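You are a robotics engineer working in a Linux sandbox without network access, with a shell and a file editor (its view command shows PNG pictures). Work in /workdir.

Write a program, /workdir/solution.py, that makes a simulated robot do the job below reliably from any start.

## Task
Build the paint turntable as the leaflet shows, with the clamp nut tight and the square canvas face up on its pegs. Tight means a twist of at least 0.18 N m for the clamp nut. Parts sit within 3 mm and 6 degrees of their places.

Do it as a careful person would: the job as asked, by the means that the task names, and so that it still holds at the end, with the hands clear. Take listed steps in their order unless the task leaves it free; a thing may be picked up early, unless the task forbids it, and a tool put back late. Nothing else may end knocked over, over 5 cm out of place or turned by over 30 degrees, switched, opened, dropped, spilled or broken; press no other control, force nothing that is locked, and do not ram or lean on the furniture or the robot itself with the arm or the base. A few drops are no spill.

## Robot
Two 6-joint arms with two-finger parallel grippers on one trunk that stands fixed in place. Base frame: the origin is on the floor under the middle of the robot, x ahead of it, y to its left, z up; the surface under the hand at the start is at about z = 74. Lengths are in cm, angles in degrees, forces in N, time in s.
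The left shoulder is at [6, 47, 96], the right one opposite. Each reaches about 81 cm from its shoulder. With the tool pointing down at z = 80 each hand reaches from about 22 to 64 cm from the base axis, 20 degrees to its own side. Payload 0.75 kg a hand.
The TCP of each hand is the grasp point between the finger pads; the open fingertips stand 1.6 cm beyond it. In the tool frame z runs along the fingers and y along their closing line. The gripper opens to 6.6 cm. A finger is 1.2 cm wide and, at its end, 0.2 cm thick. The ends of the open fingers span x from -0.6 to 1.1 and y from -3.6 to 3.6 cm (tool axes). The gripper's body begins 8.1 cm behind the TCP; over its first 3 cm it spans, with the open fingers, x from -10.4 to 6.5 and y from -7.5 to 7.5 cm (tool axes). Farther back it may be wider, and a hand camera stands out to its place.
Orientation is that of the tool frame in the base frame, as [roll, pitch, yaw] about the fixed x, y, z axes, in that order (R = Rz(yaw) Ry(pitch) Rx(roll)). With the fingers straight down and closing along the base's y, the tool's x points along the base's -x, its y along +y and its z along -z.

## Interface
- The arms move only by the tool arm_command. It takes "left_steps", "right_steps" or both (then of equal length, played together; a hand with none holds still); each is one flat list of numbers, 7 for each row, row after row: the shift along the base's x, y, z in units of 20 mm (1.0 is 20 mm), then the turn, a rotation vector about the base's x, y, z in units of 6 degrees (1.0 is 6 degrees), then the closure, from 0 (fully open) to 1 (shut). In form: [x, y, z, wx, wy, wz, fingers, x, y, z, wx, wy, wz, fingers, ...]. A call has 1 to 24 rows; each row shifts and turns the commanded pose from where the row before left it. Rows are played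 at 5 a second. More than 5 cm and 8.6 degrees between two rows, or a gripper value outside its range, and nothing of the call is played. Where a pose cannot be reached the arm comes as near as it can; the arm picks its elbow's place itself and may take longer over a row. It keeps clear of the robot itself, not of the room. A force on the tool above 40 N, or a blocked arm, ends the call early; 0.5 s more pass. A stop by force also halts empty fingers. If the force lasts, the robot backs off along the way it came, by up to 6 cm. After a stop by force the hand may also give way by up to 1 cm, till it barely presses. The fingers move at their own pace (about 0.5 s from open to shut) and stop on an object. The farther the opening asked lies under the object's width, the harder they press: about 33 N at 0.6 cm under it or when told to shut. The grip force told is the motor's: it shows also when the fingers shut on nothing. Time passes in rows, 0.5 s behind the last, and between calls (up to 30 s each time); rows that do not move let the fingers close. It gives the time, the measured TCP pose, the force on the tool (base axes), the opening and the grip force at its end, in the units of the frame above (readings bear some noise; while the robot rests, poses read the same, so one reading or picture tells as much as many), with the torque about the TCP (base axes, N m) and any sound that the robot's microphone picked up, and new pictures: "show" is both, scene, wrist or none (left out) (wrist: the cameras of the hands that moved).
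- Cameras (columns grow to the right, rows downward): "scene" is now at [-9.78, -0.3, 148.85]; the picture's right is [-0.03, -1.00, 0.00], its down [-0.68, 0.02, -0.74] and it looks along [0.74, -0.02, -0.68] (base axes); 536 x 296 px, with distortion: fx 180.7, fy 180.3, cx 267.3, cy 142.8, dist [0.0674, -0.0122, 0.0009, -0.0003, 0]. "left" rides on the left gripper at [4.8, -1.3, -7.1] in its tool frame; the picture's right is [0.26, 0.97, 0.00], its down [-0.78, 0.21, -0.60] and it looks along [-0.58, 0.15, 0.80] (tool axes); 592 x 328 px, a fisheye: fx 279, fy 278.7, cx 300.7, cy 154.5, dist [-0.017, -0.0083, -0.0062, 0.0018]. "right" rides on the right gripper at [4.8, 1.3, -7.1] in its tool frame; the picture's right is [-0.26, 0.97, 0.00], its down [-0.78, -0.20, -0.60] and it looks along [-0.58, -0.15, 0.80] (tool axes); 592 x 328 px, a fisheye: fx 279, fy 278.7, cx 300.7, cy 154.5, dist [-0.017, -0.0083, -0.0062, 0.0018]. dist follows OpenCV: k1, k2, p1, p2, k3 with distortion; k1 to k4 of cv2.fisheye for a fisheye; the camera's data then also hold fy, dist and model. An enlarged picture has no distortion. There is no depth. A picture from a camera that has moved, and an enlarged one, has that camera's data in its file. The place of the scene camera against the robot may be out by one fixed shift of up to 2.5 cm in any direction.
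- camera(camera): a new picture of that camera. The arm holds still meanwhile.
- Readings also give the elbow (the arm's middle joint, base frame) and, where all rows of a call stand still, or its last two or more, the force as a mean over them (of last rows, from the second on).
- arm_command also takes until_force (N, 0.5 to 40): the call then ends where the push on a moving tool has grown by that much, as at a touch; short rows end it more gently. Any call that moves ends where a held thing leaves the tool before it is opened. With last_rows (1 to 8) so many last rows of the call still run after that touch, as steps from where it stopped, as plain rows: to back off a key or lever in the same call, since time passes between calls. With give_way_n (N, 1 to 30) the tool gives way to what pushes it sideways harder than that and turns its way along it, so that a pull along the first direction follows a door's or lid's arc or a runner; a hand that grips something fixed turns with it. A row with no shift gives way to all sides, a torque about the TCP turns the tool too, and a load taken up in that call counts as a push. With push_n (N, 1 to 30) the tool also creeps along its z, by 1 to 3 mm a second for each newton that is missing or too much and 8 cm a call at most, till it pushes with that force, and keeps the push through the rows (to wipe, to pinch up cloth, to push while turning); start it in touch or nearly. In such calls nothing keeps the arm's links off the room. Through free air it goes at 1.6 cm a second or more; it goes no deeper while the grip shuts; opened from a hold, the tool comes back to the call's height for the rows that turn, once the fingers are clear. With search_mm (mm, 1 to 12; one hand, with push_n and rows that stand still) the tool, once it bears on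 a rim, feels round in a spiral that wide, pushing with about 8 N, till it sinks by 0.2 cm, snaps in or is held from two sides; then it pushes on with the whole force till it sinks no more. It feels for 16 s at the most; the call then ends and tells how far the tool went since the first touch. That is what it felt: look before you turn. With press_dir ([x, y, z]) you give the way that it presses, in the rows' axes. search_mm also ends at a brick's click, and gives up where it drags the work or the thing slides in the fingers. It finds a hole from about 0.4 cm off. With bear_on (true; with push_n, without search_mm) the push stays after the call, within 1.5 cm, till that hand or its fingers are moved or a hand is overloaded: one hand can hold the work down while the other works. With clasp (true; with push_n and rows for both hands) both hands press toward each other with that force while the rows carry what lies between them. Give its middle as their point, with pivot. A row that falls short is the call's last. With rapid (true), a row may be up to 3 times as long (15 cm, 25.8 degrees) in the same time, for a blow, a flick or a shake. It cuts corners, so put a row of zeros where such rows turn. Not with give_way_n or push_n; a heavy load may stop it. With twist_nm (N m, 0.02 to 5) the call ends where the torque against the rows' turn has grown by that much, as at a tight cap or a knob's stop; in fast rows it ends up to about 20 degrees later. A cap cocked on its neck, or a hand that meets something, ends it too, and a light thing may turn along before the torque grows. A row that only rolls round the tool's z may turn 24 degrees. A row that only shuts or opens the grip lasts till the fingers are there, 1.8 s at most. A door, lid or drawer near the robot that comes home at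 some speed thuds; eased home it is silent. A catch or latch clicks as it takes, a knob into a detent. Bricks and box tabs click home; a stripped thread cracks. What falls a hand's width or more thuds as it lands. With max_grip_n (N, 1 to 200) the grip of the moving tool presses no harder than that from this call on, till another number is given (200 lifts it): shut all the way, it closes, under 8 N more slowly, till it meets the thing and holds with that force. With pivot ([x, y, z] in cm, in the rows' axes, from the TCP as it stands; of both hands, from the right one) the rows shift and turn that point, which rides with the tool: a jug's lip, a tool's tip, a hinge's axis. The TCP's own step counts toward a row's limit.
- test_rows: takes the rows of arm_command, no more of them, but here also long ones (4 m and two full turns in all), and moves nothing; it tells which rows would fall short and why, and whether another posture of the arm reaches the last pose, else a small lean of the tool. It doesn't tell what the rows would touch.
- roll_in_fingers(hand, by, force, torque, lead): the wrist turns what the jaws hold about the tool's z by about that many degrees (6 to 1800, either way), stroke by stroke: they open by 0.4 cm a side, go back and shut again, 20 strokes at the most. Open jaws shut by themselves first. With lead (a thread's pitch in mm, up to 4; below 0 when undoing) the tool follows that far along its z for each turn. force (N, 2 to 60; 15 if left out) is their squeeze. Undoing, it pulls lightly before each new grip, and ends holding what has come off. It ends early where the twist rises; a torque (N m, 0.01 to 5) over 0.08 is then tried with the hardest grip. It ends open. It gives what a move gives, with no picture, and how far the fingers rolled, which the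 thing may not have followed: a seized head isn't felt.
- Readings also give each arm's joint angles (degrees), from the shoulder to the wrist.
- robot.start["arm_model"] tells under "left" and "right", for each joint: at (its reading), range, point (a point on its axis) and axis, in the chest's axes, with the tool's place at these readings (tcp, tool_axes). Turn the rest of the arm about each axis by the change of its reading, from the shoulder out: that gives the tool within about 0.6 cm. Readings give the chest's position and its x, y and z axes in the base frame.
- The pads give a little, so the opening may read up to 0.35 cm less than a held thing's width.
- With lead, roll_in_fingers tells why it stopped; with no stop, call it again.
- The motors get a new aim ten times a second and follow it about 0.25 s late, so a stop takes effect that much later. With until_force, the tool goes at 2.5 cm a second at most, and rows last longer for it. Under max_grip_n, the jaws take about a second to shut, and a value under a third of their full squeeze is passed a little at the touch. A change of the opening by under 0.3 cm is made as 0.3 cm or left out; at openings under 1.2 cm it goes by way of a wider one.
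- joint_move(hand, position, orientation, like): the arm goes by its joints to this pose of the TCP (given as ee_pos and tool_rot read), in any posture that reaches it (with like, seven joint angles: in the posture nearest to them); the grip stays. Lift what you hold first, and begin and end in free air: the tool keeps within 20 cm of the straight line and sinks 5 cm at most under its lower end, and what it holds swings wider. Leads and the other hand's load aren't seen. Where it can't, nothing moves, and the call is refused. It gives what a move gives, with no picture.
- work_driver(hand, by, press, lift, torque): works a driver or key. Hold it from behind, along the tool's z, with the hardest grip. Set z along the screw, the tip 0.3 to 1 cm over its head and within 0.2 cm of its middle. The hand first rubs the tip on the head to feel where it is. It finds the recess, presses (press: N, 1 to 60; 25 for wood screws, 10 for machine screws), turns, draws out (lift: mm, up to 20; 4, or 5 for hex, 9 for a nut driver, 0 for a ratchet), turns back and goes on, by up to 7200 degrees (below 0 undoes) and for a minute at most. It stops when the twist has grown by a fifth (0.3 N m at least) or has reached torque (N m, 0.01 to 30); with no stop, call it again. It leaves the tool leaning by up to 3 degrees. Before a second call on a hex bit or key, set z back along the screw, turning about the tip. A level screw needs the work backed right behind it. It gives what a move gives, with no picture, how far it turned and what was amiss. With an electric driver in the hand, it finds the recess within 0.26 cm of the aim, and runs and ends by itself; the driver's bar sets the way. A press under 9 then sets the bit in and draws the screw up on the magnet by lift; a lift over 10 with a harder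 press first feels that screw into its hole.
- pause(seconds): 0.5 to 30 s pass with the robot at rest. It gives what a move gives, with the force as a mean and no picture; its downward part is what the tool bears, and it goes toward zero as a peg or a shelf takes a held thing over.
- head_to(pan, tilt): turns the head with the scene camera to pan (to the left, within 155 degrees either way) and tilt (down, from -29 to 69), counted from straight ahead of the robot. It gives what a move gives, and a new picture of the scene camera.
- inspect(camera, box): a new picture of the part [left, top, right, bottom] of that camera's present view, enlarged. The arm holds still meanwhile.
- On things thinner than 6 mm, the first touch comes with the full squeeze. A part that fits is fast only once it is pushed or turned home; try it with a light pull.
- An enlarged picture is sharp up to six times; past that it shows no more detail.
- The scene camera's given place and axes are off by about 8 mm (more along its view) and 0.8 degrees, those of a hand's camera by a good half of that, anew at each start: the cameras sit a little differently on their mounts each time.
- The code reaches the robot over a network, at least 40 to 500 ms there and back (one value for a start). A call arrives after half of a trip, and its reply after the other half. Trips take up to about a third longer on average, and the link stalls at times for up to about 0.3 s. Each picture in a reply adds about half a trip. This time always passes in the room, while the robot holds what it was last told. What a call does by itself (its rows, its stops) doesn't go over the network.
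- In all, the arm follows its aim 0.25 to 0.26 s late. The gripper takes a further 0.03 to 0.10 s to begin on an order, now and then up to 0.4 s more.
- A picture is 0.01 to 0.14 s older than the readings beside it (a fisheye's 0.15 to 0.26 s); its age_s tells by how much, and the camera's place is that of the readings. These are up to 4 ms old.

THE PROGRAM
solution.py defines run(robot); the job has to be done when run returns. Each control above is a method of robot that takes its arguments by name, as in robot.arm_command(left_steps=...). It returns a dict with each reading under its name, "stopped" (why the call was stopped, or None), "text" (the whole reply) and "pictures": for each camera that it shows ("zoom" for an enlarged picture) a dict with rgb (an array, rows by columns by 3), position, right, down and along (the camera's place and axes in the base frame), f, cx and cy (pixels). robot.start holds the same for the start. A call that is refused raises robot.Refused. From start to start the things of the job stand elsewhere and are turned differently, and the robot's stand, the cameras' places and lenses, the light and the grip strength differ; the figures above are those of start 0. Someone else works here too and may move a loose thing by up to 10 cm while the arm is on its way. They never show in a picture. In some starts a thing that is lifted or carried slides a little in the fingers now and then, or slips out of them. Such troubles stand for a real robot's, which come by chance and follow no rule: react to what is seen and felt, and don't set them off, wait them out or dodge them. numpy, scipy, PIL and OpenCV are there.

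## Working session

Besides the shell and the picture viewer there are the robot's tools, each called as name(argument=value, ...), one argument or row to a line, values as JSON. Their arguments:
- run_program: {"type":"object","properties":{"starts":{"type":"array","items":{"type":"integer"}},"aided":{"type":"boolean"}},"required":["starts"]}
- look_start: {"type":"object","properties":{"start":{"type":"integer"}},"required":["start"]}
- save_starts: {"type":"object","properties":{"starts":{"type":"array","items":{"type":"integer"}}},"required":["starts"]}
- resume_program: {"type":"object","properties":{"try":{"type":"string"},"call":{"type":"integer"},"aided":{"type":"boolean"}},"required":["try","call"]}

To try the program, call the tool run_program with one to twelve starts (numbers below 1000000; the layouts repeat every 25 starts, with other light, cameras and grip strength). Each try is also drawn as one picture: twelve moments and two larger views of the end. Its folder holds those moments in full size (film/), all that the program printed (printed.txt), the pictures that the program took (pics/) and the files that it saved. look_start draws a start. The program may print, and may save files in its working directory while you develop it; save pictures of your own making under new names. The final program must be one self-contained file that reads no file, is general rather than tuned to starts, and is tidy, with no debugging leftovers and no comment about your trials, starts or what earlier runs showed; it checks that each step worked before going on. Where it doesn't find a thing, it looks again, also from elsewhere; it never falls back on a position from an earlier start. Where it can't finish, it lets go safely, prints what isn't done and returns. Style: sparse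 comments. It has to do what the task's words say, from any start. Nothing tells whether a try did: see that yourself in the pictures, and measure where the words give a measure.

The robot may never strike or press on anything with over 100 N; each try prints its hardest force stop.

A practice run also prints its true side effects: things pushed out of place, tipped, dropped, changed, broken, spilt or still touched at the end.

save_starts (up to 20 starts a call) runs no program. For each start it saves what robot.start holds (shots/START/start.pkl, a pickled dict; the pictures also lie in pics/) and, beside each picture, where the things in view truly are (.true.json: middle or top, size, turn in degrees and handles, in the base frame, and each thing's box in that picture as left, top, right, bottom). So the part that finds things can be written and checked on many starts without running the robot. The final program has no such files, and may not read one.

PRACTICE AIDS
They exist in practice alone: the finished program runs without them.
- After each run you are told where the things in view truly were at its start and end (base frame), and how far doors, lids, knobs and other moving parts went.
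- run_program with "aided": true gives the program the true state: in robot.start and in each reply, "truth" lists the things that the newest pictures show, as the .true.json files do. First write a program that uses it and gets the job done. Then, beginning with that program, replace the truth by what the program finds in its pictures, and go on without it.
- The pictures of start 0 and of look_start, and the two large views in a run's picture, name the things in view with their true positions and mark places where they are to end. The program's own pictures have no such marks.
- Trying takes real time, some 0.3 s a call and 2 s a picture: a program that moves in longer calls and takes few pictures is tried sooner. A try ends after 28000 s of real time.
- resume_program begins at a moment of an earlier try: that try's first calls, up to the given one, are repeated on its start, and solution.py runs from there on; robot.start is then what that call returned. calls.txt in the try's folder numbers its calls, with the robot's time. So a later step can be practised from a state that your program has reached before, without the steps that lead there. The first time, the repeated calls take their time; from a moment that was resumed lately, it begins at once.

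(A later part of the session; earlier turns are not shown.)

```bash
cd /workdir && cat src/k_panels.py src/l_job.py
```

```text
# ---------------------------------------------------------------- canvas and walls

CANVAS_LEVEL = FLANGE + ARM_HEIGHT - PIN + SHOULDER


def canvas_seat(side, tilt):
    """The canvas on its pegs, hinged up about the two that lie across from the given side."""
    hinge = spin((side + 0.5) * QUARTER) @ pose([-5.65, 0, CANVAS_LEVEL])
    return Seat(CANVAS, hinge @ pose(R=about_y(-tilt)) @ pose([5.65, 0, 0]), [1.1], 0.5, 0.2)


def wall_seat(side, tilt=0.0):
    """A wall in its slots, or standing in their mouths with its top leaning inward."""
    if not tilt:
        return Seat(WALL, spin(side * QUARTER) @ pose([0, SLOT, PLATE]), [2.8], 2.2, 0.2, turning=False)
    leaning = spin(side * QUARTER) @ pose([0, SLOT, POST - 0.22], turn(EX * tilt))
    return Seat(WALL, leaning, [0.3], -1, -0.05, turning=False, mouth=(0.22, 0.3, 0.45))


CANVAS_SEAT = canvas_seat(0, 0.0)


class Finisher(Fitter):

    def sight_built(self, views, seat, highest):
        """A part as it lies at its seat in pictures from afar."""
        kind, place = seat.kind, self.place_of(seat)
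        screen = Group([body for body in self.fixed_bodies() + self.rotor_bodies() + self.lying()
                        if body[0] is not kind.solid or np.linalg.norm(body[1][:3, 3] - place[:3, 3]) > 1])
        pitched = [place @ pose(R=about_y(a * DEG)) for a in ((0, -3, 3, -6, 6) if kind is WALL else (0,))]
        starts = [place] + search(views[0], kind.solid, pitched, lattice(0.15, 0, 0, highest / 2) + EZ * highest / 2, 2, 3, screen)
        sigma = play(place, place, [0.3 if kind is CANVAS else 0.15] * 2 + [0.6, 0.04, 0.05, 0.05])
        fit = max((Fit(views, kind.solid, T, sigma, (5, 3), place, screen) for T in starts), key=lambda f: f.score)
        self.last_view, self.last_wide = views[0], views[-1]  #dev
        return Thing(kind, fit.T, fit.score, True)

    def canvas_miss(self):
        """The shift and turn by which the canvas misses its place, or None if it is not there."""
        canvas = self.sight_built(self.witnesses(), CANVAS_SEAT, 1.2)
        return offset(canvas.T, self.place_of(CANVAS_SEAT)) if canvas.score > 0.4 else None

    def canvas_lies(self):
        """Whether the canvas lies right. One that lies askew on its pegs is noted, to be taken again."""
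        self.things = [thing for thing in self.things if not thing.stray]
        miss = self.canvas_miss()
        if miss is None:
            return False
        if np.hypot(*miss[:2]) < 0.27 and np.hypot(*miss[3:5]) < 2.5 * DEG:
            self.on_rotor.append(Thing(CANVAS, CANVAS_SEAT.T))
            return True
        self.things.append(Thing(CANVAS, shifted(self.place_of(self.leg.seat), miss[:3]), stray=True))
        return False

    def lay_canvas(self):
        """Lays the canvas on its pegs. It shifts as the fingers open, so they take it again till it lies in the middle."""
        if self.leg and not self.leg.hand.held and self.canvas_lies():
            return
        self.rotor = pose(EZ * HUB_SEAT) @ spin(heading(self.rotor[:3, 0]))
        leg = self.fetch([canvas_seat(side, 9 * DEG) for side in range(4)])
        hand, seat, bias = leg.hand, leg.seat, np.zeros(3)
        self.insert(hand, seat, leg.tool)
        for tries_left in range(5, -1, -1):
            held, goal = hand.held, shifted(self.place_of(seat), bias + seat.rest * EZ)
            hand.settle(self.aimed(hand, goal), 0.07, held.T[:3, 3], (1, 1, 0.7) + CANVAS.lever, 4, False)
            hand.held = None
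            for gap in (2.6, 3.8, 5.2, OPENING):
                hand.fingers(gap)
            above = hand.T
            hand.go(shifted(above, -0.4 * EZ))
            miss = self.canvas_miss()
            if miss is None or np.hypot(*miss[:2]) < 0.16 and np.hypot(*miss[3:5]) < 2 * DEG or not tries_left:
                break
            bias = np.clip(bias - 0.8 * miss[:3] * [1, 1, 0], -0.3, 0.3)
            hand.go(above, free=False)
            hand.fingers(0, SOFT_GRIP)
            hand.fingers(0)
            hand.held = held
            self.aim(hand, seat)
        hand.held = held
        self.let_go(hand, OPENING)
        self.things.append(Thing(CANVAS, self.place_of(CANVAS_SEAT), stray=True))
        self.park(hand)
        if not self.canvas_lies():
            raise Trouble("the canvas does not lie right on its pegs")

    def right_wall(self, hand, side):
        """Opens the fingers to a fork and pushes a leaning wall upright, so that it slides down its slots."""
        foot, gap = self.base @ wall_seat(side, 1e-6).T, 1.8
        wall = hand.T @ hand.held.T
        tilt, inward = angle_between(wall[:3, 2], foot[:3, 2]), -np.sign(hand.T[:3, 1] @ foot[:3, 1])
        tip = FINGERTIP + EY * inward * gap / 2
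        axis, start = foot[:3, 0], apply(hand.T, FINGERTIP + EY * inward * 0.15)
        for extra in (0, 0.25, 0.5, 0.75, 1.0):
            way = []
            for angle in np.linspace(0, tilt, 9):
                R = turn(axis * angle * extra) @ hand.T[:3, :3]
                way.append(pose(foot[:3, 3] + turn(-axis * angle) @ (start - foot[:3, 3]) - R @ tip, R))
            if hand.strain(hand.joints(way[-1])) < 0.8:
                break
        print('righting', np.degrees(tilt), extra, hand.strain(hand.joints(way[-1])))  #dev
        hand.held = None
        hand.fingers(gap)
        hand.go(*way, step=1.0, free=False)
        hand.go(shifted(hand.T, retreat(hand.T) * 4.5), step=1.5, free=False)

    def wall_stands(self, side):
        """Whether a wall is down in its slots. One that hangs in them is noted, to be taken again."""
        seat, self.things = wall_seat(side), [thing for thing in self.things if not thing.stray]
        wall = self.sight_built(self.witnesses(), seat, 3.0)
        if wall.score < 0.5:
            return False
        if (apply(inv(self.place_of(seat)) @ wall.T, WALL.feet)[:, 2] < 0.35).all():
            self.on_base.append(Thing(WALL, seat.T))
            return True
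        self.things.append(wall)
        return False

    def stand_wall(self, side):
        if self.leg and not self.leg.hand.held and self.wall_stands(side):
            return
        leg = self.fetch([wall_seat(side, tilt * DEG) for tilt in (0, 10, 15, 20, 25, 30)])
        self.insert(leg.hand, leg.seat, leg.tool)
        self.right_wall(leg.hand, side) if leg.seat.T[2, 2] < 0.999 else self.let_go(leg.hand)
        if not self.wall_stands(side):
            raise Trouble("the wall does not stand in its slots")




# ---------------------------------------------------------------- the job

class Job(Finisher):

    def set_up(self):
        self.find_station()
        self.calibrate()
        self.align_head()
        self.survey()

    def is_home(self, hand, seat, sure):
        """Whether a loose part is seen in its seat. One that hangs above it is noted, to be taken again."""
        part, height = self.sight_part(hand, seat, seat.entry + 0.3)
        home = height < (seat.safe + 0.1 if seat.kind in (BEARING, NUT) else 0.3)
        if part.score > 0.42 and not home:
            self.things.append(part)
        return part.score > sure and home

    def install(self, seats):
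        """Puts a loose part into one of the seats, unless an earlier try left it there, and checks that it stays."""
        leg, kind = self.leg, seats[0].kind
        if leg:
            self.hover(leg.hand, apply(self.place_of(leg.seat), EZ * (leg.seat.entry + 2)))
        if not (leg and self.is_home(leg.hand, leg.seat, 0.42 if self.found(kind) else 0.28)):
            leg = self.fetch(seats)
            self.insert(leg.hand, leg.seat, leg.tool)
            self.let_go(leg.hand)
            if not self.is_home(leg.hand, leg.seat, 0.25):
                raise Trouble(f"the {kind.name} did not stay in its place")
        self.things = [thing for thing in self.things if thing.kind is not kind or kind.count > 1]
        return leg.seat

    def press_bearing(self):
        """Presses the bearing down its spindle with both fingertips, as upright as the reach allows."""
        options = []
        for hand, lean in itertools.product(self.hands, range(0, 41, 2)):
            R = tool_axes(heading(self.base[:3, 3] - hand.shoulder), lean * DEG)
            tip = np.array([0.2 + 0.5 * min(lean / 6, 1), 0, FINGERTIP[2]])
            strain = max(hand.strain(hand.joints(pose(apply(self.base, z * EZ) - R @ tip, R))) for z in (2.5, 8.5))
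            if strain < 0.95:
                options.append((lean / 10 + strain, hand, R, tip))
        _, hand, R, tip = min(options, key=first)
        self.park(self.other(hand))
        hand.closure = 0.0
        self.travel(hand, pose(apply(self.base, 9 * EZ) - R @ tip, R))
        for _ in range(4):
            bearing, height = self.sight_part(hand, BEARING_SEAT, 3.0)
            if bearing.score < 0.25:
                raise Trouble("the bearing is not on its spindle")
            if height < 0.12:
                self.on_base.append(Thing(BEARING, BEARING_SEAT.T))
                return
            top = apply(self.base, EZ * HUB_SEAT) + 0.08 * flat(heading(self.base[:3, 3] - hand.shoulder)) * (R[2, 2] > -0.99)
            hand.fingers(2.0)
            hand.settle(pose(top + EZ * (height + 0.5) - R @ tip, R), 0.08, tip)
            self.press(hand, R, tip, top, 30)
            hand.go(pose(apply(self.base, 9 * EZ) - R @ tip, R), step=1.5, free=False)
            hand.fingers(OPENING)
        raise Trouble("the bearing does not go down")

    def fit_bearing(self):
        self.install([BEARING_SEAT])
        self.press_bearing()

    def fit_hub(self):
        if self.wanted(HUB):
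            self.install([HUB_PLACE])
            self.on_rotor.append(Thing(HUB, pose()))
            self.sight_rotor(self.leg.hand, QUARTER)

    def fit_yellow(self):
        seat = self.install(YELLOW_SEATS)
        self.rotor = self.rotor @ spin(heading(seat.T[:3, 0]))
        self.on_rotor.append(Thing(YELLOW, YELLOW_SEATS[0].T))

    def fit(self, seat):
        self.install([seat])
        self.on_rotor.append(Thing(seat.kind, seat.T))

    def fit_nut(self):
        self.install([NUT_SEAT])
        self.tighten()
        self.on_rotor.append(Thing(NUT, NUT_SEAT.T))

    def empty_holes(self):
        return [seat for seat in PEG_SEATS
                if not any(thing.kind is PEG and np.linalg.norm(thing.T[:3, 3] - seat.T[:3, 3]) < 1 for thing in self.on_rotor)]

    def count_pegs(self):
        self.park()
        views = [self.witness()]
        seen = [seat for seat in PEG_SEATS for peg in [self.sight_built(views, seat, 0.9)]
                if peg.score > 0.5 and peg.T[2, 3] < self.place_of(seat)[2, 3] + 0.6]
        self.on_rotor = [thing for thing in self.on_rotor if thing.kind is not PEG] + [Thing(PEG, seat.T) for seat in seen]

    def fit_pegs(self):
        while self.empty_holes():
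            self.leg = None
            seat = self.install(self.empty_holes())
            self.on_rotor.append(Thing(PEG, seat.T))
        self.turn_to(45 * DEG, 3 * DEG, np.pi)
        self.count_pegs()
        if self.empty_holes():
            raise Trouble("a peg has left its hole")

    def free_hands(self):
        """Draws the hands back. They set down a loose part, but keep hold of a wall or the canvas."""
        for hand in self.hands:
            hand.rest()
            if hand.held and not hand.gripping(hand.held.kind.width):
                hand.held = None
            if hand.held:
                self.lift(hand, 4.5)
                if hand.held.kind in LOOSE:
                    self.leg = None
                    self.set_aside(hand)
            elif hand.T[2, 3] < BOARD + 18:
                hand.fingers(min(hand.gap + 1, OPENING))
                hand.go(shifted(hand.T, retreat(hand.T) * 4.5), step=1.5, free=False)

    def recover(self):
        """Frees the hands and looks anew at all that may have changed."""
        self.free_hands()
        self.park()
        self.witness()
        if self.on_rotor:
            hand = min(self.hands, key=lambda hand: np.linalg.norm(hand.shoulder - self.base[:3, 3]))
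            self.hover(hand, apply(self.base, 8 * EZ), 9)
            self.sight_rotor(hand, QUARTER)
        if not self.wanted(NUT):
            self.count_pegs()
        self.survey()

    def persist(self, step, recover):
        """Does a step, and after a setback tries it again."""
        for attempt in range(9):
            try:
                if attempt:
                    recover()
                step()
                self.leg = None
                return True
            except Exception as trouble:
                print("Setback:", trouble)
                if not isinstance(trouble, Trouble): import traceback; traceback.print_exc(file=sys.stdout)  #dev
        return False

    def steps(self):
        """For each step what is amiss without it, how it is done, and how the robot recovers from a setback in it."""
        loose = [("the thrust bearing is not pressed home", self.fit_bearing),
                 ("the hub is not fitted", self.fit_hub),
                 ("the yellow arm is not fitted", self.fit_yellow),
                 ("the blue arm is not fitted", lambda: self.fit(BLUE_SEAT)),
                 ("the washer is not fitted", lambda: self.fit(WASHER_SEAT)),
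                 ("the clamp nut is not tight", self.fit_nut),
                 ("the pegs are not all in", self.fit_pegs)]
        panels = [("the canvas is not on its pegs", self.lay_canvas),
                  ("the far wall is not in", lambda: self.stand_wall(3)),
                  ("the right wall is not in", lambda: self.stand_wall(2)),
                  ("the left wall is not in", lambda: self.stand_wall(0)),
                  ("the near wall is not in", lambda: self.stand_wall(1))]
        return [(*step, self.recover) for step in loose] + [(*step, self.free_hands) for step in panels]

    def review(self):
        """What of the finished work is no longer in its place."""
        views = self.witnesses()
        seats = [("the canvas", CANVAS_SEAT)] + [("a wall", wall_seat(side)) for side in range(4)]
        return [f"{name} has left its place" for name, seat in seats for part in [self.sight_built(views, seat, 1.5)]
                if part.score < 0.4 or np.linalg.norm(offset(part.T, self.place_of(seat))[:3]) > 0.5]

    def withdraw(self):
        """Puts back what is still held and parks the hands."""
        self.free_hands()
        if self.right.held:
            self.put_down(self.right, self.leg.thing.T, self.leg.thing.T @ self.leg.G)
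        self.park()


def run(robot):
    job = Job(robot)
    steps = job.steps()
    if job.persist(job.set_up, job.free_hands):
        while steps and job.persist(*steps[0][1:]):
            steps.pop(0)
    undone = [step[0] for step in steps]
    if not undone:
        job.persist(lambda: undone.extend(job.review()), job.free_hands)
    if not job.persist(job.withdraw, job.free_hands):
        undone.append("the hands are not clear")
    print("Not done: " + "; ".join(undone) + "." if undone else "The turntable is built.")
```

```bash
cd /workdir && cat src/g_bench.py && cat solution.py && cat runner.py head.py
```

```text
# ---------------------------------------------------------------- the workplace

def clearance(points, bodies):
    """For each set of points (x, y, z, room needed), how much more room than needed the bodies leave it."""
    flat_points = points.reshape(-1, 4)
    least = np.full(len(flat_points), 4.0)
    columns = np.ascontiguousarray(flat_points.T)
    for solid, T in bodies:
        corners = apply(T, solid.bounds.corners)
        near = np.ones(len(least), bool)
        for k in range(3):
            near &= (columns[k] + columns[3] > corners[:, k].min() - 3) & (columns[k] - columns[3] < corners[:, k].max() + 3)
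        if near.any():
            least[near] = np.minimum(least[near], solid.distance(apply(inv(T), flat_points[near, :3])) - flat_points[near, 3])
    return least.reshape(points.shape[:-1]).min(-1)


class Bench:
    """Knows where everything stands, and moves the hands clear of it."""

    def __init__(self, robot):
        self.robot = robot
        self.hands = self.left, self.right = Hand(robot, "left"), Hand(robot, "right")
        self.ground, self.anchor, self.leaflet, self.head, self.wide = None, None, None, np.eye(4), None
        self.things, self.ghosts, self.on_base, self.on_rotor, self.blunders = [], [], [], [], []
        self.rotor, self.leg = pose(EZ * HUB_SEAT), None

    @property
    def base(self):
        return self.ground.base

    def furniture(self):
        room = [(PLATFORM_MODEL, pose()), (TABLE_MODEL, pose())]
        if self.ground:
            board = self.ground.board
            room += [(BOARD_MODEL, board), (SIDE_WALL_MODEL, board), (LEAFLET_MODEL, self.leaflet)]
            room += [(HOLDER_MODEL, board @ pose([-12.5, 23.5 + 5.5 * k, 0])) for k in range(4)]
        return room

    def fixed_parts(self):
        return BASE.members + [(thing.kind.solid, thing.T) for thing in self.on_base]

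    def turning_parts(self):
        return [(thing.kind.solid, thing.T) for thing in self.on_rotor] + [(SQUARE_MODEL, pose())] * (len(self.on_rotor) == 1)

    def rotor_bodies(self, by=0.0):
        return [(solid, self.base @ self.rotor @ spin(by) @ T) for solid, T in self.turning_parts()]

    def fixed_bodies(self):
        return [(solid, self.base @ T) for solid, T in self.fixed_parts()]

    def standing(self):
        return self.furniture() + self.fixed_bodies()

    def lying(self, without=None):
        return [(thing.kind.solid, thing.T) for thing in self.things if thing is not without]

    def bodies(self, without=None):
        """All that a hand may run into."""
        return self.standing() + self.lying(without) + self.rotor_bodies() if self.ground else self.furniture()

    def other(self, hand):
        return self.right if hand is self.left else self.left

    def room(self, hand, joints, shape, *groups):
        """For each group of bodies, the spare room round a hand and its forearm in each posture."""
        points = hand.sweep(joints, shape)
        return [clearance(points, bodies) for bodies in groups]

    def raised(self, hand, T, z):
        """Joint angles for T lifted to height z and drawn in as far as the reach demands."""
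        T = shifted(T, EZ * max(z - T[2, 3], 0))
        wrist = apply(T, -HAND * EZ) - hand.shoulder
        spare = np.sqrt(max(58.8 ** 2 - wrist[2] ** 2, 100)) - np.hypot(*wrist[:2])
        return hand.joints(shifted(T, flat(heading(wrist)) * min(spare, 0)))

    def line(self, hand, a, b):
        way = offset(forward(hand.shoulder, b), forward(hand.shoulder, a))
        n = int(max(np.linalg.norm(way[:3]) / 3.2, np.linalg.norm(way[3:]) / (7 * DEG), np.abs(b - a).max() / (7 * DEG))) + 1
        return list(np.linspace(a, b, n + 1)[1:])

    def travel(self, hand, T, without=None):
        """Moves a hand to T by the lowest way that is clear."""
        goal, shape, other = hand.joints(T), hand.shape(hand.gap), self.other(hand)
        if hand.strain(goal) > 1:
            raise Trouble(f"the {hand.name} hand cannot get there")
        if hand.held:
            cloud = apply(hand.held.T, hand.held.kind.cloud)
            shape = np.vstack([shape, np.c_[cloud, np.zeros(len(cloud))]])
        bodies = self.bodies(without) + [(HAND_MODEL, other.T)] + other.load()
        start, best = hand.T, None
        for rise in (None, 0, 3, 6, 10, 15, 21):
            stops = [] if rise is None else [self.raised(hand, S, max(start[2, 3], T[2, 3]) + rise) for S in (start, T)]
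            stops = [hand.read] + stops + [goal]
            path = [q for a, b in zip(stops, stops[1:]) if np.abs(b - a).max() > 1e-6 for q in self.line(hand, a, b) + [b]]
            checked = [hand.read] + [q for a, b in zip([hand.read] + path, path) for q in ((a + b) / 2, b)]
            spare, = self.room(hand, checked, shape, bodies)
            places = np.array([forward(hand.shoulder, q)[:3, 3] for q in checked])
            needed = np.min([spare[k] + 0.2 * np.linalg.norm(places - places[k], axis=1) for k in (0, -1)], axis=0)
            lack = (np.minimum(needed, 1.6) - spare).max()
            if (np.array(checked) < JOINT_LOW).any() or (np.array(checked) > JOINT_HIGH).any():
                continue
            if best is None or lack < best[0] - 0.1:
                best = lack, path, spare.min() - min(spare[0], spare[-1], 0.3)
            if lack < 0.25:
                break
        if best is None or best[2] < -0.25:
            raise Trouble(f"no clear way for the {hand.name} hand")
        if best[1]:
            hand.follow(best[1][:-1])

    def park(self, *hands):
        for hand in hands or self.hands:
            T = pose([27, hand.side * 46, 112], tool_axes(-hand.side * 8 * DEG, 0))
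            if np.linalg.norm(offset(hand.T, T)[:3]) > 5:
                self.travel(hand, T)

    def overview(self, points=None):
        """A picture from the head, enlarged round given points if any."""
        if points is None:
            view = View(self.robot.camera(camera="scene")["pictures"]["scene"])
        else:
            uv = self.wide.pixels(apply(inv(self.head), points))
            box = np.r_[uv.min(0).clip(0), np.minimum(uv.max(0), [self.wide.width, self.wide.height])]
            view = View(self.robot.inspect(camera="scene", box=[int(v) for v in box])["pictures"]["zoom"])
        view.T = self.head @ view.T
        return view

    def find_station(self):
        """Finds base, board, rack and leaflet from the head."""
        for hand in self.hands:
            hand.follow(self.line(hand, hand.read, self.raised(hand, hand.T, 108)))
        self.park()
        for pan, tilt in ((0, 46), (-12, 52), (12, 40)):
            self.wide = View(self.robot.head_to(pan=pan, tilt=tilt)["pictures"]["scene"])
            guess = bluest_square(self.wide)
            view = self.overview(apply(guess, Block((-20, -47, 0), (20, 47, 6)).corners))
            starts = search(view, STATION, [guess @ spin(a * DEG) for a in range(-8, 9, 2)], lattice(0.4, 3, 3, 2.1), 2, 4)
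            fit = max((Fit([view], STATION, T, [2, 2, 2, 0.03, 0.03, 0.03], (6, 3, 3)) for T in starts), key=lambda f: f.score)
            if fit.score > 0.55:
                break
        else:
            raise Trouble("the base was not found")
        self.ground = Ground(level(fit.T, BOARD))
        self.head = self.base @ inv(fit.T) @ self.head
        view = self.overview()
        starts = search(view, LEAFLET_MODEL, [self.base @ pose([26, 0, TABLE - BOARD]) @ spin(a * DEG) for a in range(-24, 25, 3)],
                        lattice(1, 8, 22, 0), 1, 3)
        self.leaflet = max((Fit([view], LEAFLET_MODEL, T, [2, 2, 0.01, 0.001, 0.001, 0.1], (4, 3)) for T in starts),
                           key=lambda f: f.score).T
        self.things = [Thing(WALL, self.base @ T) for T in RACKED_WALLS] + [Thing(CANVAS, self.base @ RACKED_CANVAS)]

    def find_mount(self, hand):
        """Shows the fingers to their camera before a bright background."""
        for place, yaw in (((-4, 30), 0), ((0, 22), 35), ((-8, 36), -20)):
            T = pose([*apply(self.base, [place[0], place[1] * hand.side, 0])[:2], 100], tool_axes(-hand.side * yaw * DEG, 0))
            self.travel(hand, forward(hand.shoulder, self.raised(hand, T, 100) + hand.zero))
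            hand.mount = np.eye(4)
            if hand.find_mount() > 0.55:
                return
        raise Trouble(f"the {hand.name} hand's camera does not find the fingers")

    def sight_station(self, hand):
        """The station's pose in the tool's frame, looked for within all that the arm may be off."""
        view = hand.look()
        eye = pose(view.T[:3, 3])
        poses = [eye @ pose(R=turn(w)) @ inv(eye) @ self.base for w in lattice(3.5 * DEG, *[7.1 * DEG] * 3)[::2]]
        for halves in ((2, 2, 1), (6, 6, 3)):
            starts = search(view, COARSE_STATION, poses, lattice(1.0, *halves), 6, 5)
            fit = max((Fit([view], COARSE_STATION, T, [2, 2, 2, 0.1, 0.1, 0.1], (14, 6)) for T in starts), key=lambda f: f.score)
            fit = Fit([view], STATION, fit.T, [2, 2, 2, 0.1, 0.1, 0.1], (5, 3))
            if fit.score > 0.55 and fit.count > 500:
                return inv(hand.T) @ fit.T
        return None

    def calibrate(self):
        """Finds what each joint's reading lacks, and the station's true place, from several views of it."""
        sightings = []
        for hand in self.hands:
            self.find_mount(hand)
            for back, aside, height, swivel, lean in ((20, 0, 100, 0, 5), (12, 10, 98, -45, 0), (12, -8, 98, 40, 20),
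                                                      (32, 6, 100, -10, 25), (22, -16, 101, 35, 0)):
                way, reach = heading(self.base[:3, 3] - hand.shoulder), np.hypot(*(self.base[:3, 3] - hand.shoulder)[:2])
                place = self.base[:3, 3] - flat(way) * min(back, reach - 33) - flat(way + np.pi / 2) * aside * hand.side
                T = pose([*place[:2], height], tool_axes(way - hand.side * swivel * DEG, lean * DEG))
                self.travel(hand, forward(hand.shoulder, self.raised(hand, T, height) + hand.zero))
                seen = self.sight_station(hand)
                if seen is not None:
                    sightings.append((hand, hand.read, seen))
                    self.adjust(sightings)
            if sum(sighting[0] is hand for sighting in sightings) < 3:
                raise Trouble(f"the {hand.name} hand's camera does not find the base")
            self.park(hand)

    def adjust(self, sightings):
        def misses(x):
            board = pose([x[0], x[1], BOARD], turn(EZ * x[2]))
            zeros = dict(zip(self.hands, x[3:].reshape(2, 6)))
            errors = [offset(forward(hand.shoulder, q + zeros[hand]) @ seen, board) / np.repeat([0.15, 0.25 * DEG], 3)
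                      for hand, q, seen in sightings]
            return np.r_[np.concatenate(errors), x[3:] / (np.tile([1.5, 1.5, 1.5, 3, 3, 5], 2) * DEG), (x[:3] - start[:3]) / [3, 3, 0.03]]

        start = np.r_[self.base[:2, 3], heading(self.base[:3, 0]), self.left.zero, self.right.zero]
        x = least_squares(misses, start, loss="soft_l1", f_scale=2, x_scale="jac").x
        self.left.zero, self.right.zero = x[3:].reshape(2, 6)
        move = pose([x[0], x[1], BOARD], turn(EZ * x[2])) @ inv(self.base)
        self.ground, self.leaflet, self.head = Ground(move @ self.base), move @ self.leaflet, move @ self.head
        for thing in self.things:
            thing.T = move @ thing.T


import sys; sys.path.insert(0,'/workdir')
from head import *
def body(robot):
    b=Job(robot); b.set_up(); rng=np.random.default_rng(int(abs(robot.start['left_ee_pos'][0])*100)); h=b.right
    for n,kind in enumerate([CANVAS,WALL,WALL,WALL,WALL]):
        try:
            ths=[t for t in b.things if t.kind is kind and not getattr(t,'done',0)]; th=ths[rng.integers(len(ths))]
            cost,tools=b.ways(h,kind,th.T,1.2,None,th); cost=cost+[abs(G[0,3])*0.2 for G in kind.grasps]
            if not b.pick(h,th,kind.grasps[cost.argmin()]): print('pick false'); continue
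            up=rng.uniform(0,5); side=rng.normal(0,0.4)
            h.go(shifted(h.T,[rng.normal(0,0.5),side,up])); h.held=None; h.fingers(kind.width+0.6); h.rest(1); b.free_hands()
            print('dropped',kind.name,up,side)
            for y in (-28,-37,-20):
                b.hover(h,apply(b.ground.board,[-2,y,8]),17); v=h.look()
                blind=v.blind; v.whole=v; keep(v,f'drop{n}_{-y}')
                pickle.dump(robot.truth,open(f'truth{n}_{-y}.pkl','wb'))
            save(b,f'drop{n}')
            print([(t['name'][-6:],t['centre'],t['yaw'],t['tilt']) for t in robot.truth if t['name'] in('splash wall','square canvas')])
            k=len(b.things); b.hunt_panel(kind)
            for t in b.things[k:]: t.done=1; print('RESULT',kind.name,t.middle,'%.2f'%t.score,near_truth(b,kind,t.T,3))
        except Trouble as e: print('Setback',e); b.free_hands()
def run(robot): logged(robot,body)
import sys; sys.path.insert(0,'/workdir')
from head import *
def run(robot): full(robot)
import sys,time; sys.path.insert(0,'/workdir')
from dev import *
TRUE={'thrust bearing':'bearing','hub':'hub','yellow arm':'arm','blue arm':'arm','washer':'washer','clamp nut':'nut','peg':'peg','canvas':'square canvas','wall':'wall'}
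def near_truth(b,kind,T,r): return [t for t in truth_of(b,TRUE[kind.name]) if np.linalg.norm(t[0]-apply(T,kind.middle))<r]
def note(b,tag,h,seat):
    T=h.T@h.held.T; G=seat.kind.nearest(b.place_of(seat),T)
    print(' *',b.robot.n,tag,seat.kind.name,show(offset(T,G)),'%.2f'%h.held.score,'gap',h.gap,apply(T,seat.kind.middle),near_truth(b,seat.kind,T,2.5))
    keep(b.last_view,f'{b.robot.n}_{tag}',(seat.kind.solid,T),(Group(b.turning_parts()),b.base@b.rotor) if seat.turning else (Group(b.fixed_parts()),b.base))
    if seat.kind not in LOOSE: keep(b.last_wide,f'{b.robot.n}_{tag}w',(seat.kind.solid,T),(Group(b.fixed_parts()),b.base))
Builder.note=note
def _sp(s,a,r):
    keep(s.last_view,f'{s.robot.n}_sight',(a[1].kind.solid,r[0].T))
    return f'{s.robot.n} {a[1].kind.name} h %.2f score %.2f'%(r[1],r[0].score)+str(near_truth(s,a[1].kind,r[0].T,4))
def _sb(s,a,r):
    tag=f'{s.robot.n}_built{int(r.T[0,3])}{int(r.T[1,3])}'
    keep(s.last_view,tag,(r.kind.solid,r.T))
    if len(a[0])>1: keep(s.last_wide,tag+'w',(r.kind.solid,r.T))
    return f'{s.robot.n} {r.kind.name} {show(offset(r.T,s.place_of(a[1])))} score %.2f'%r.score+str(r.middle)+str(near_truth(s,r.kind,r.T,4))
def _pk(s,a,r):
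    h=a[0]
    if r: keep(s.last_view,f'{s.robot.n}_held',(h.held.kind.solid,h.T@h.held.T))
    return f'{s.robot.n} {r}'+(f' gap {h.gap} score %.2f crooked {h.crooked()} '%h.held.score+str(show(offset(h.held.T,inv(a[2])))) if r else '')
def _spot(s,a,r):
    if not r or a[1].kind.long: keep(a[0],f'{s.robot.n}_spot',(a[1].kind.solid,a[1].T))
    return f'{s.robot.n} '+a[1].kind.name+' '+str(r)+' %.2f'%a[1].score+str(a[1].middle)+' tilt %.0f'%(angle_between(a[1].T[:3,2],EZ)/DEG)+str(near_truth(s,a[1].kind,a[1].T,3))
class Tee:
    def __init__(s): s.f=open('log.txt','w',1); s.out=sys.stdout; s.short=[]
    def write(s,t): s.f.write(t)
    def flush(s): s.f.flush()
def watchers():
    watch(Fitter,'sight_part',_sp); watch(Finisher,'sight_built',_sb); watch(Handler,'pick',_pk); watch(Handler,'spot',_spot)
    watch(Handler,'check_base',lambda s,a,r:'%.2f'%r+str(show(offset(s.base,s.anchor))))
    watch(Handler,'check_rotor',lambda s,a,r:'%.2f'%r+str(show(offset(s.rotor,pose()))))
    watch(Handler,'press',lambda s,a,r:'%.2f'%r)
    watch(Handler,'survey',lambda s,a,r:' '.join('%s%s%.2f'%(t.kind.name[:4],t.middle.round(1),t.score) for t in s.things if t.kind in LOOSE))
def logged(robot,body):
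    import traceback,resource
    tee=sys.stdout=Tee(); t0=time.time(); spy=Spy(robot); watchers()
    try: body(spy)
    except Exception: traceback.print_exc(file=sys.stdout)
    sys.stdout=tee.out; tee.f.close()
    lines=[l[:110] for l in open('log.txt').read().split('\n') if l.startswith(('Setback','Traceback','Not done','The turn','RESULT'))]
    print('\n'.join(lines[:7]+lines[7:][-1:]))
    print('calls',spy.n,'clock',spy.clock,'real %.0f cpu %.0f mem %d'%(time.time()-t0,time.process_time(),resource.getrusage(0).ru_maxrss/1000))
_run=run
def full(robot):
    f=Job.persist; count=[0]
    def persist(s,*a):
        r=f(s,*a); save(s,f's{count[0]}'); count[0]+=1; return r
    Job.persist=persist
    logged(robot,_run)
```

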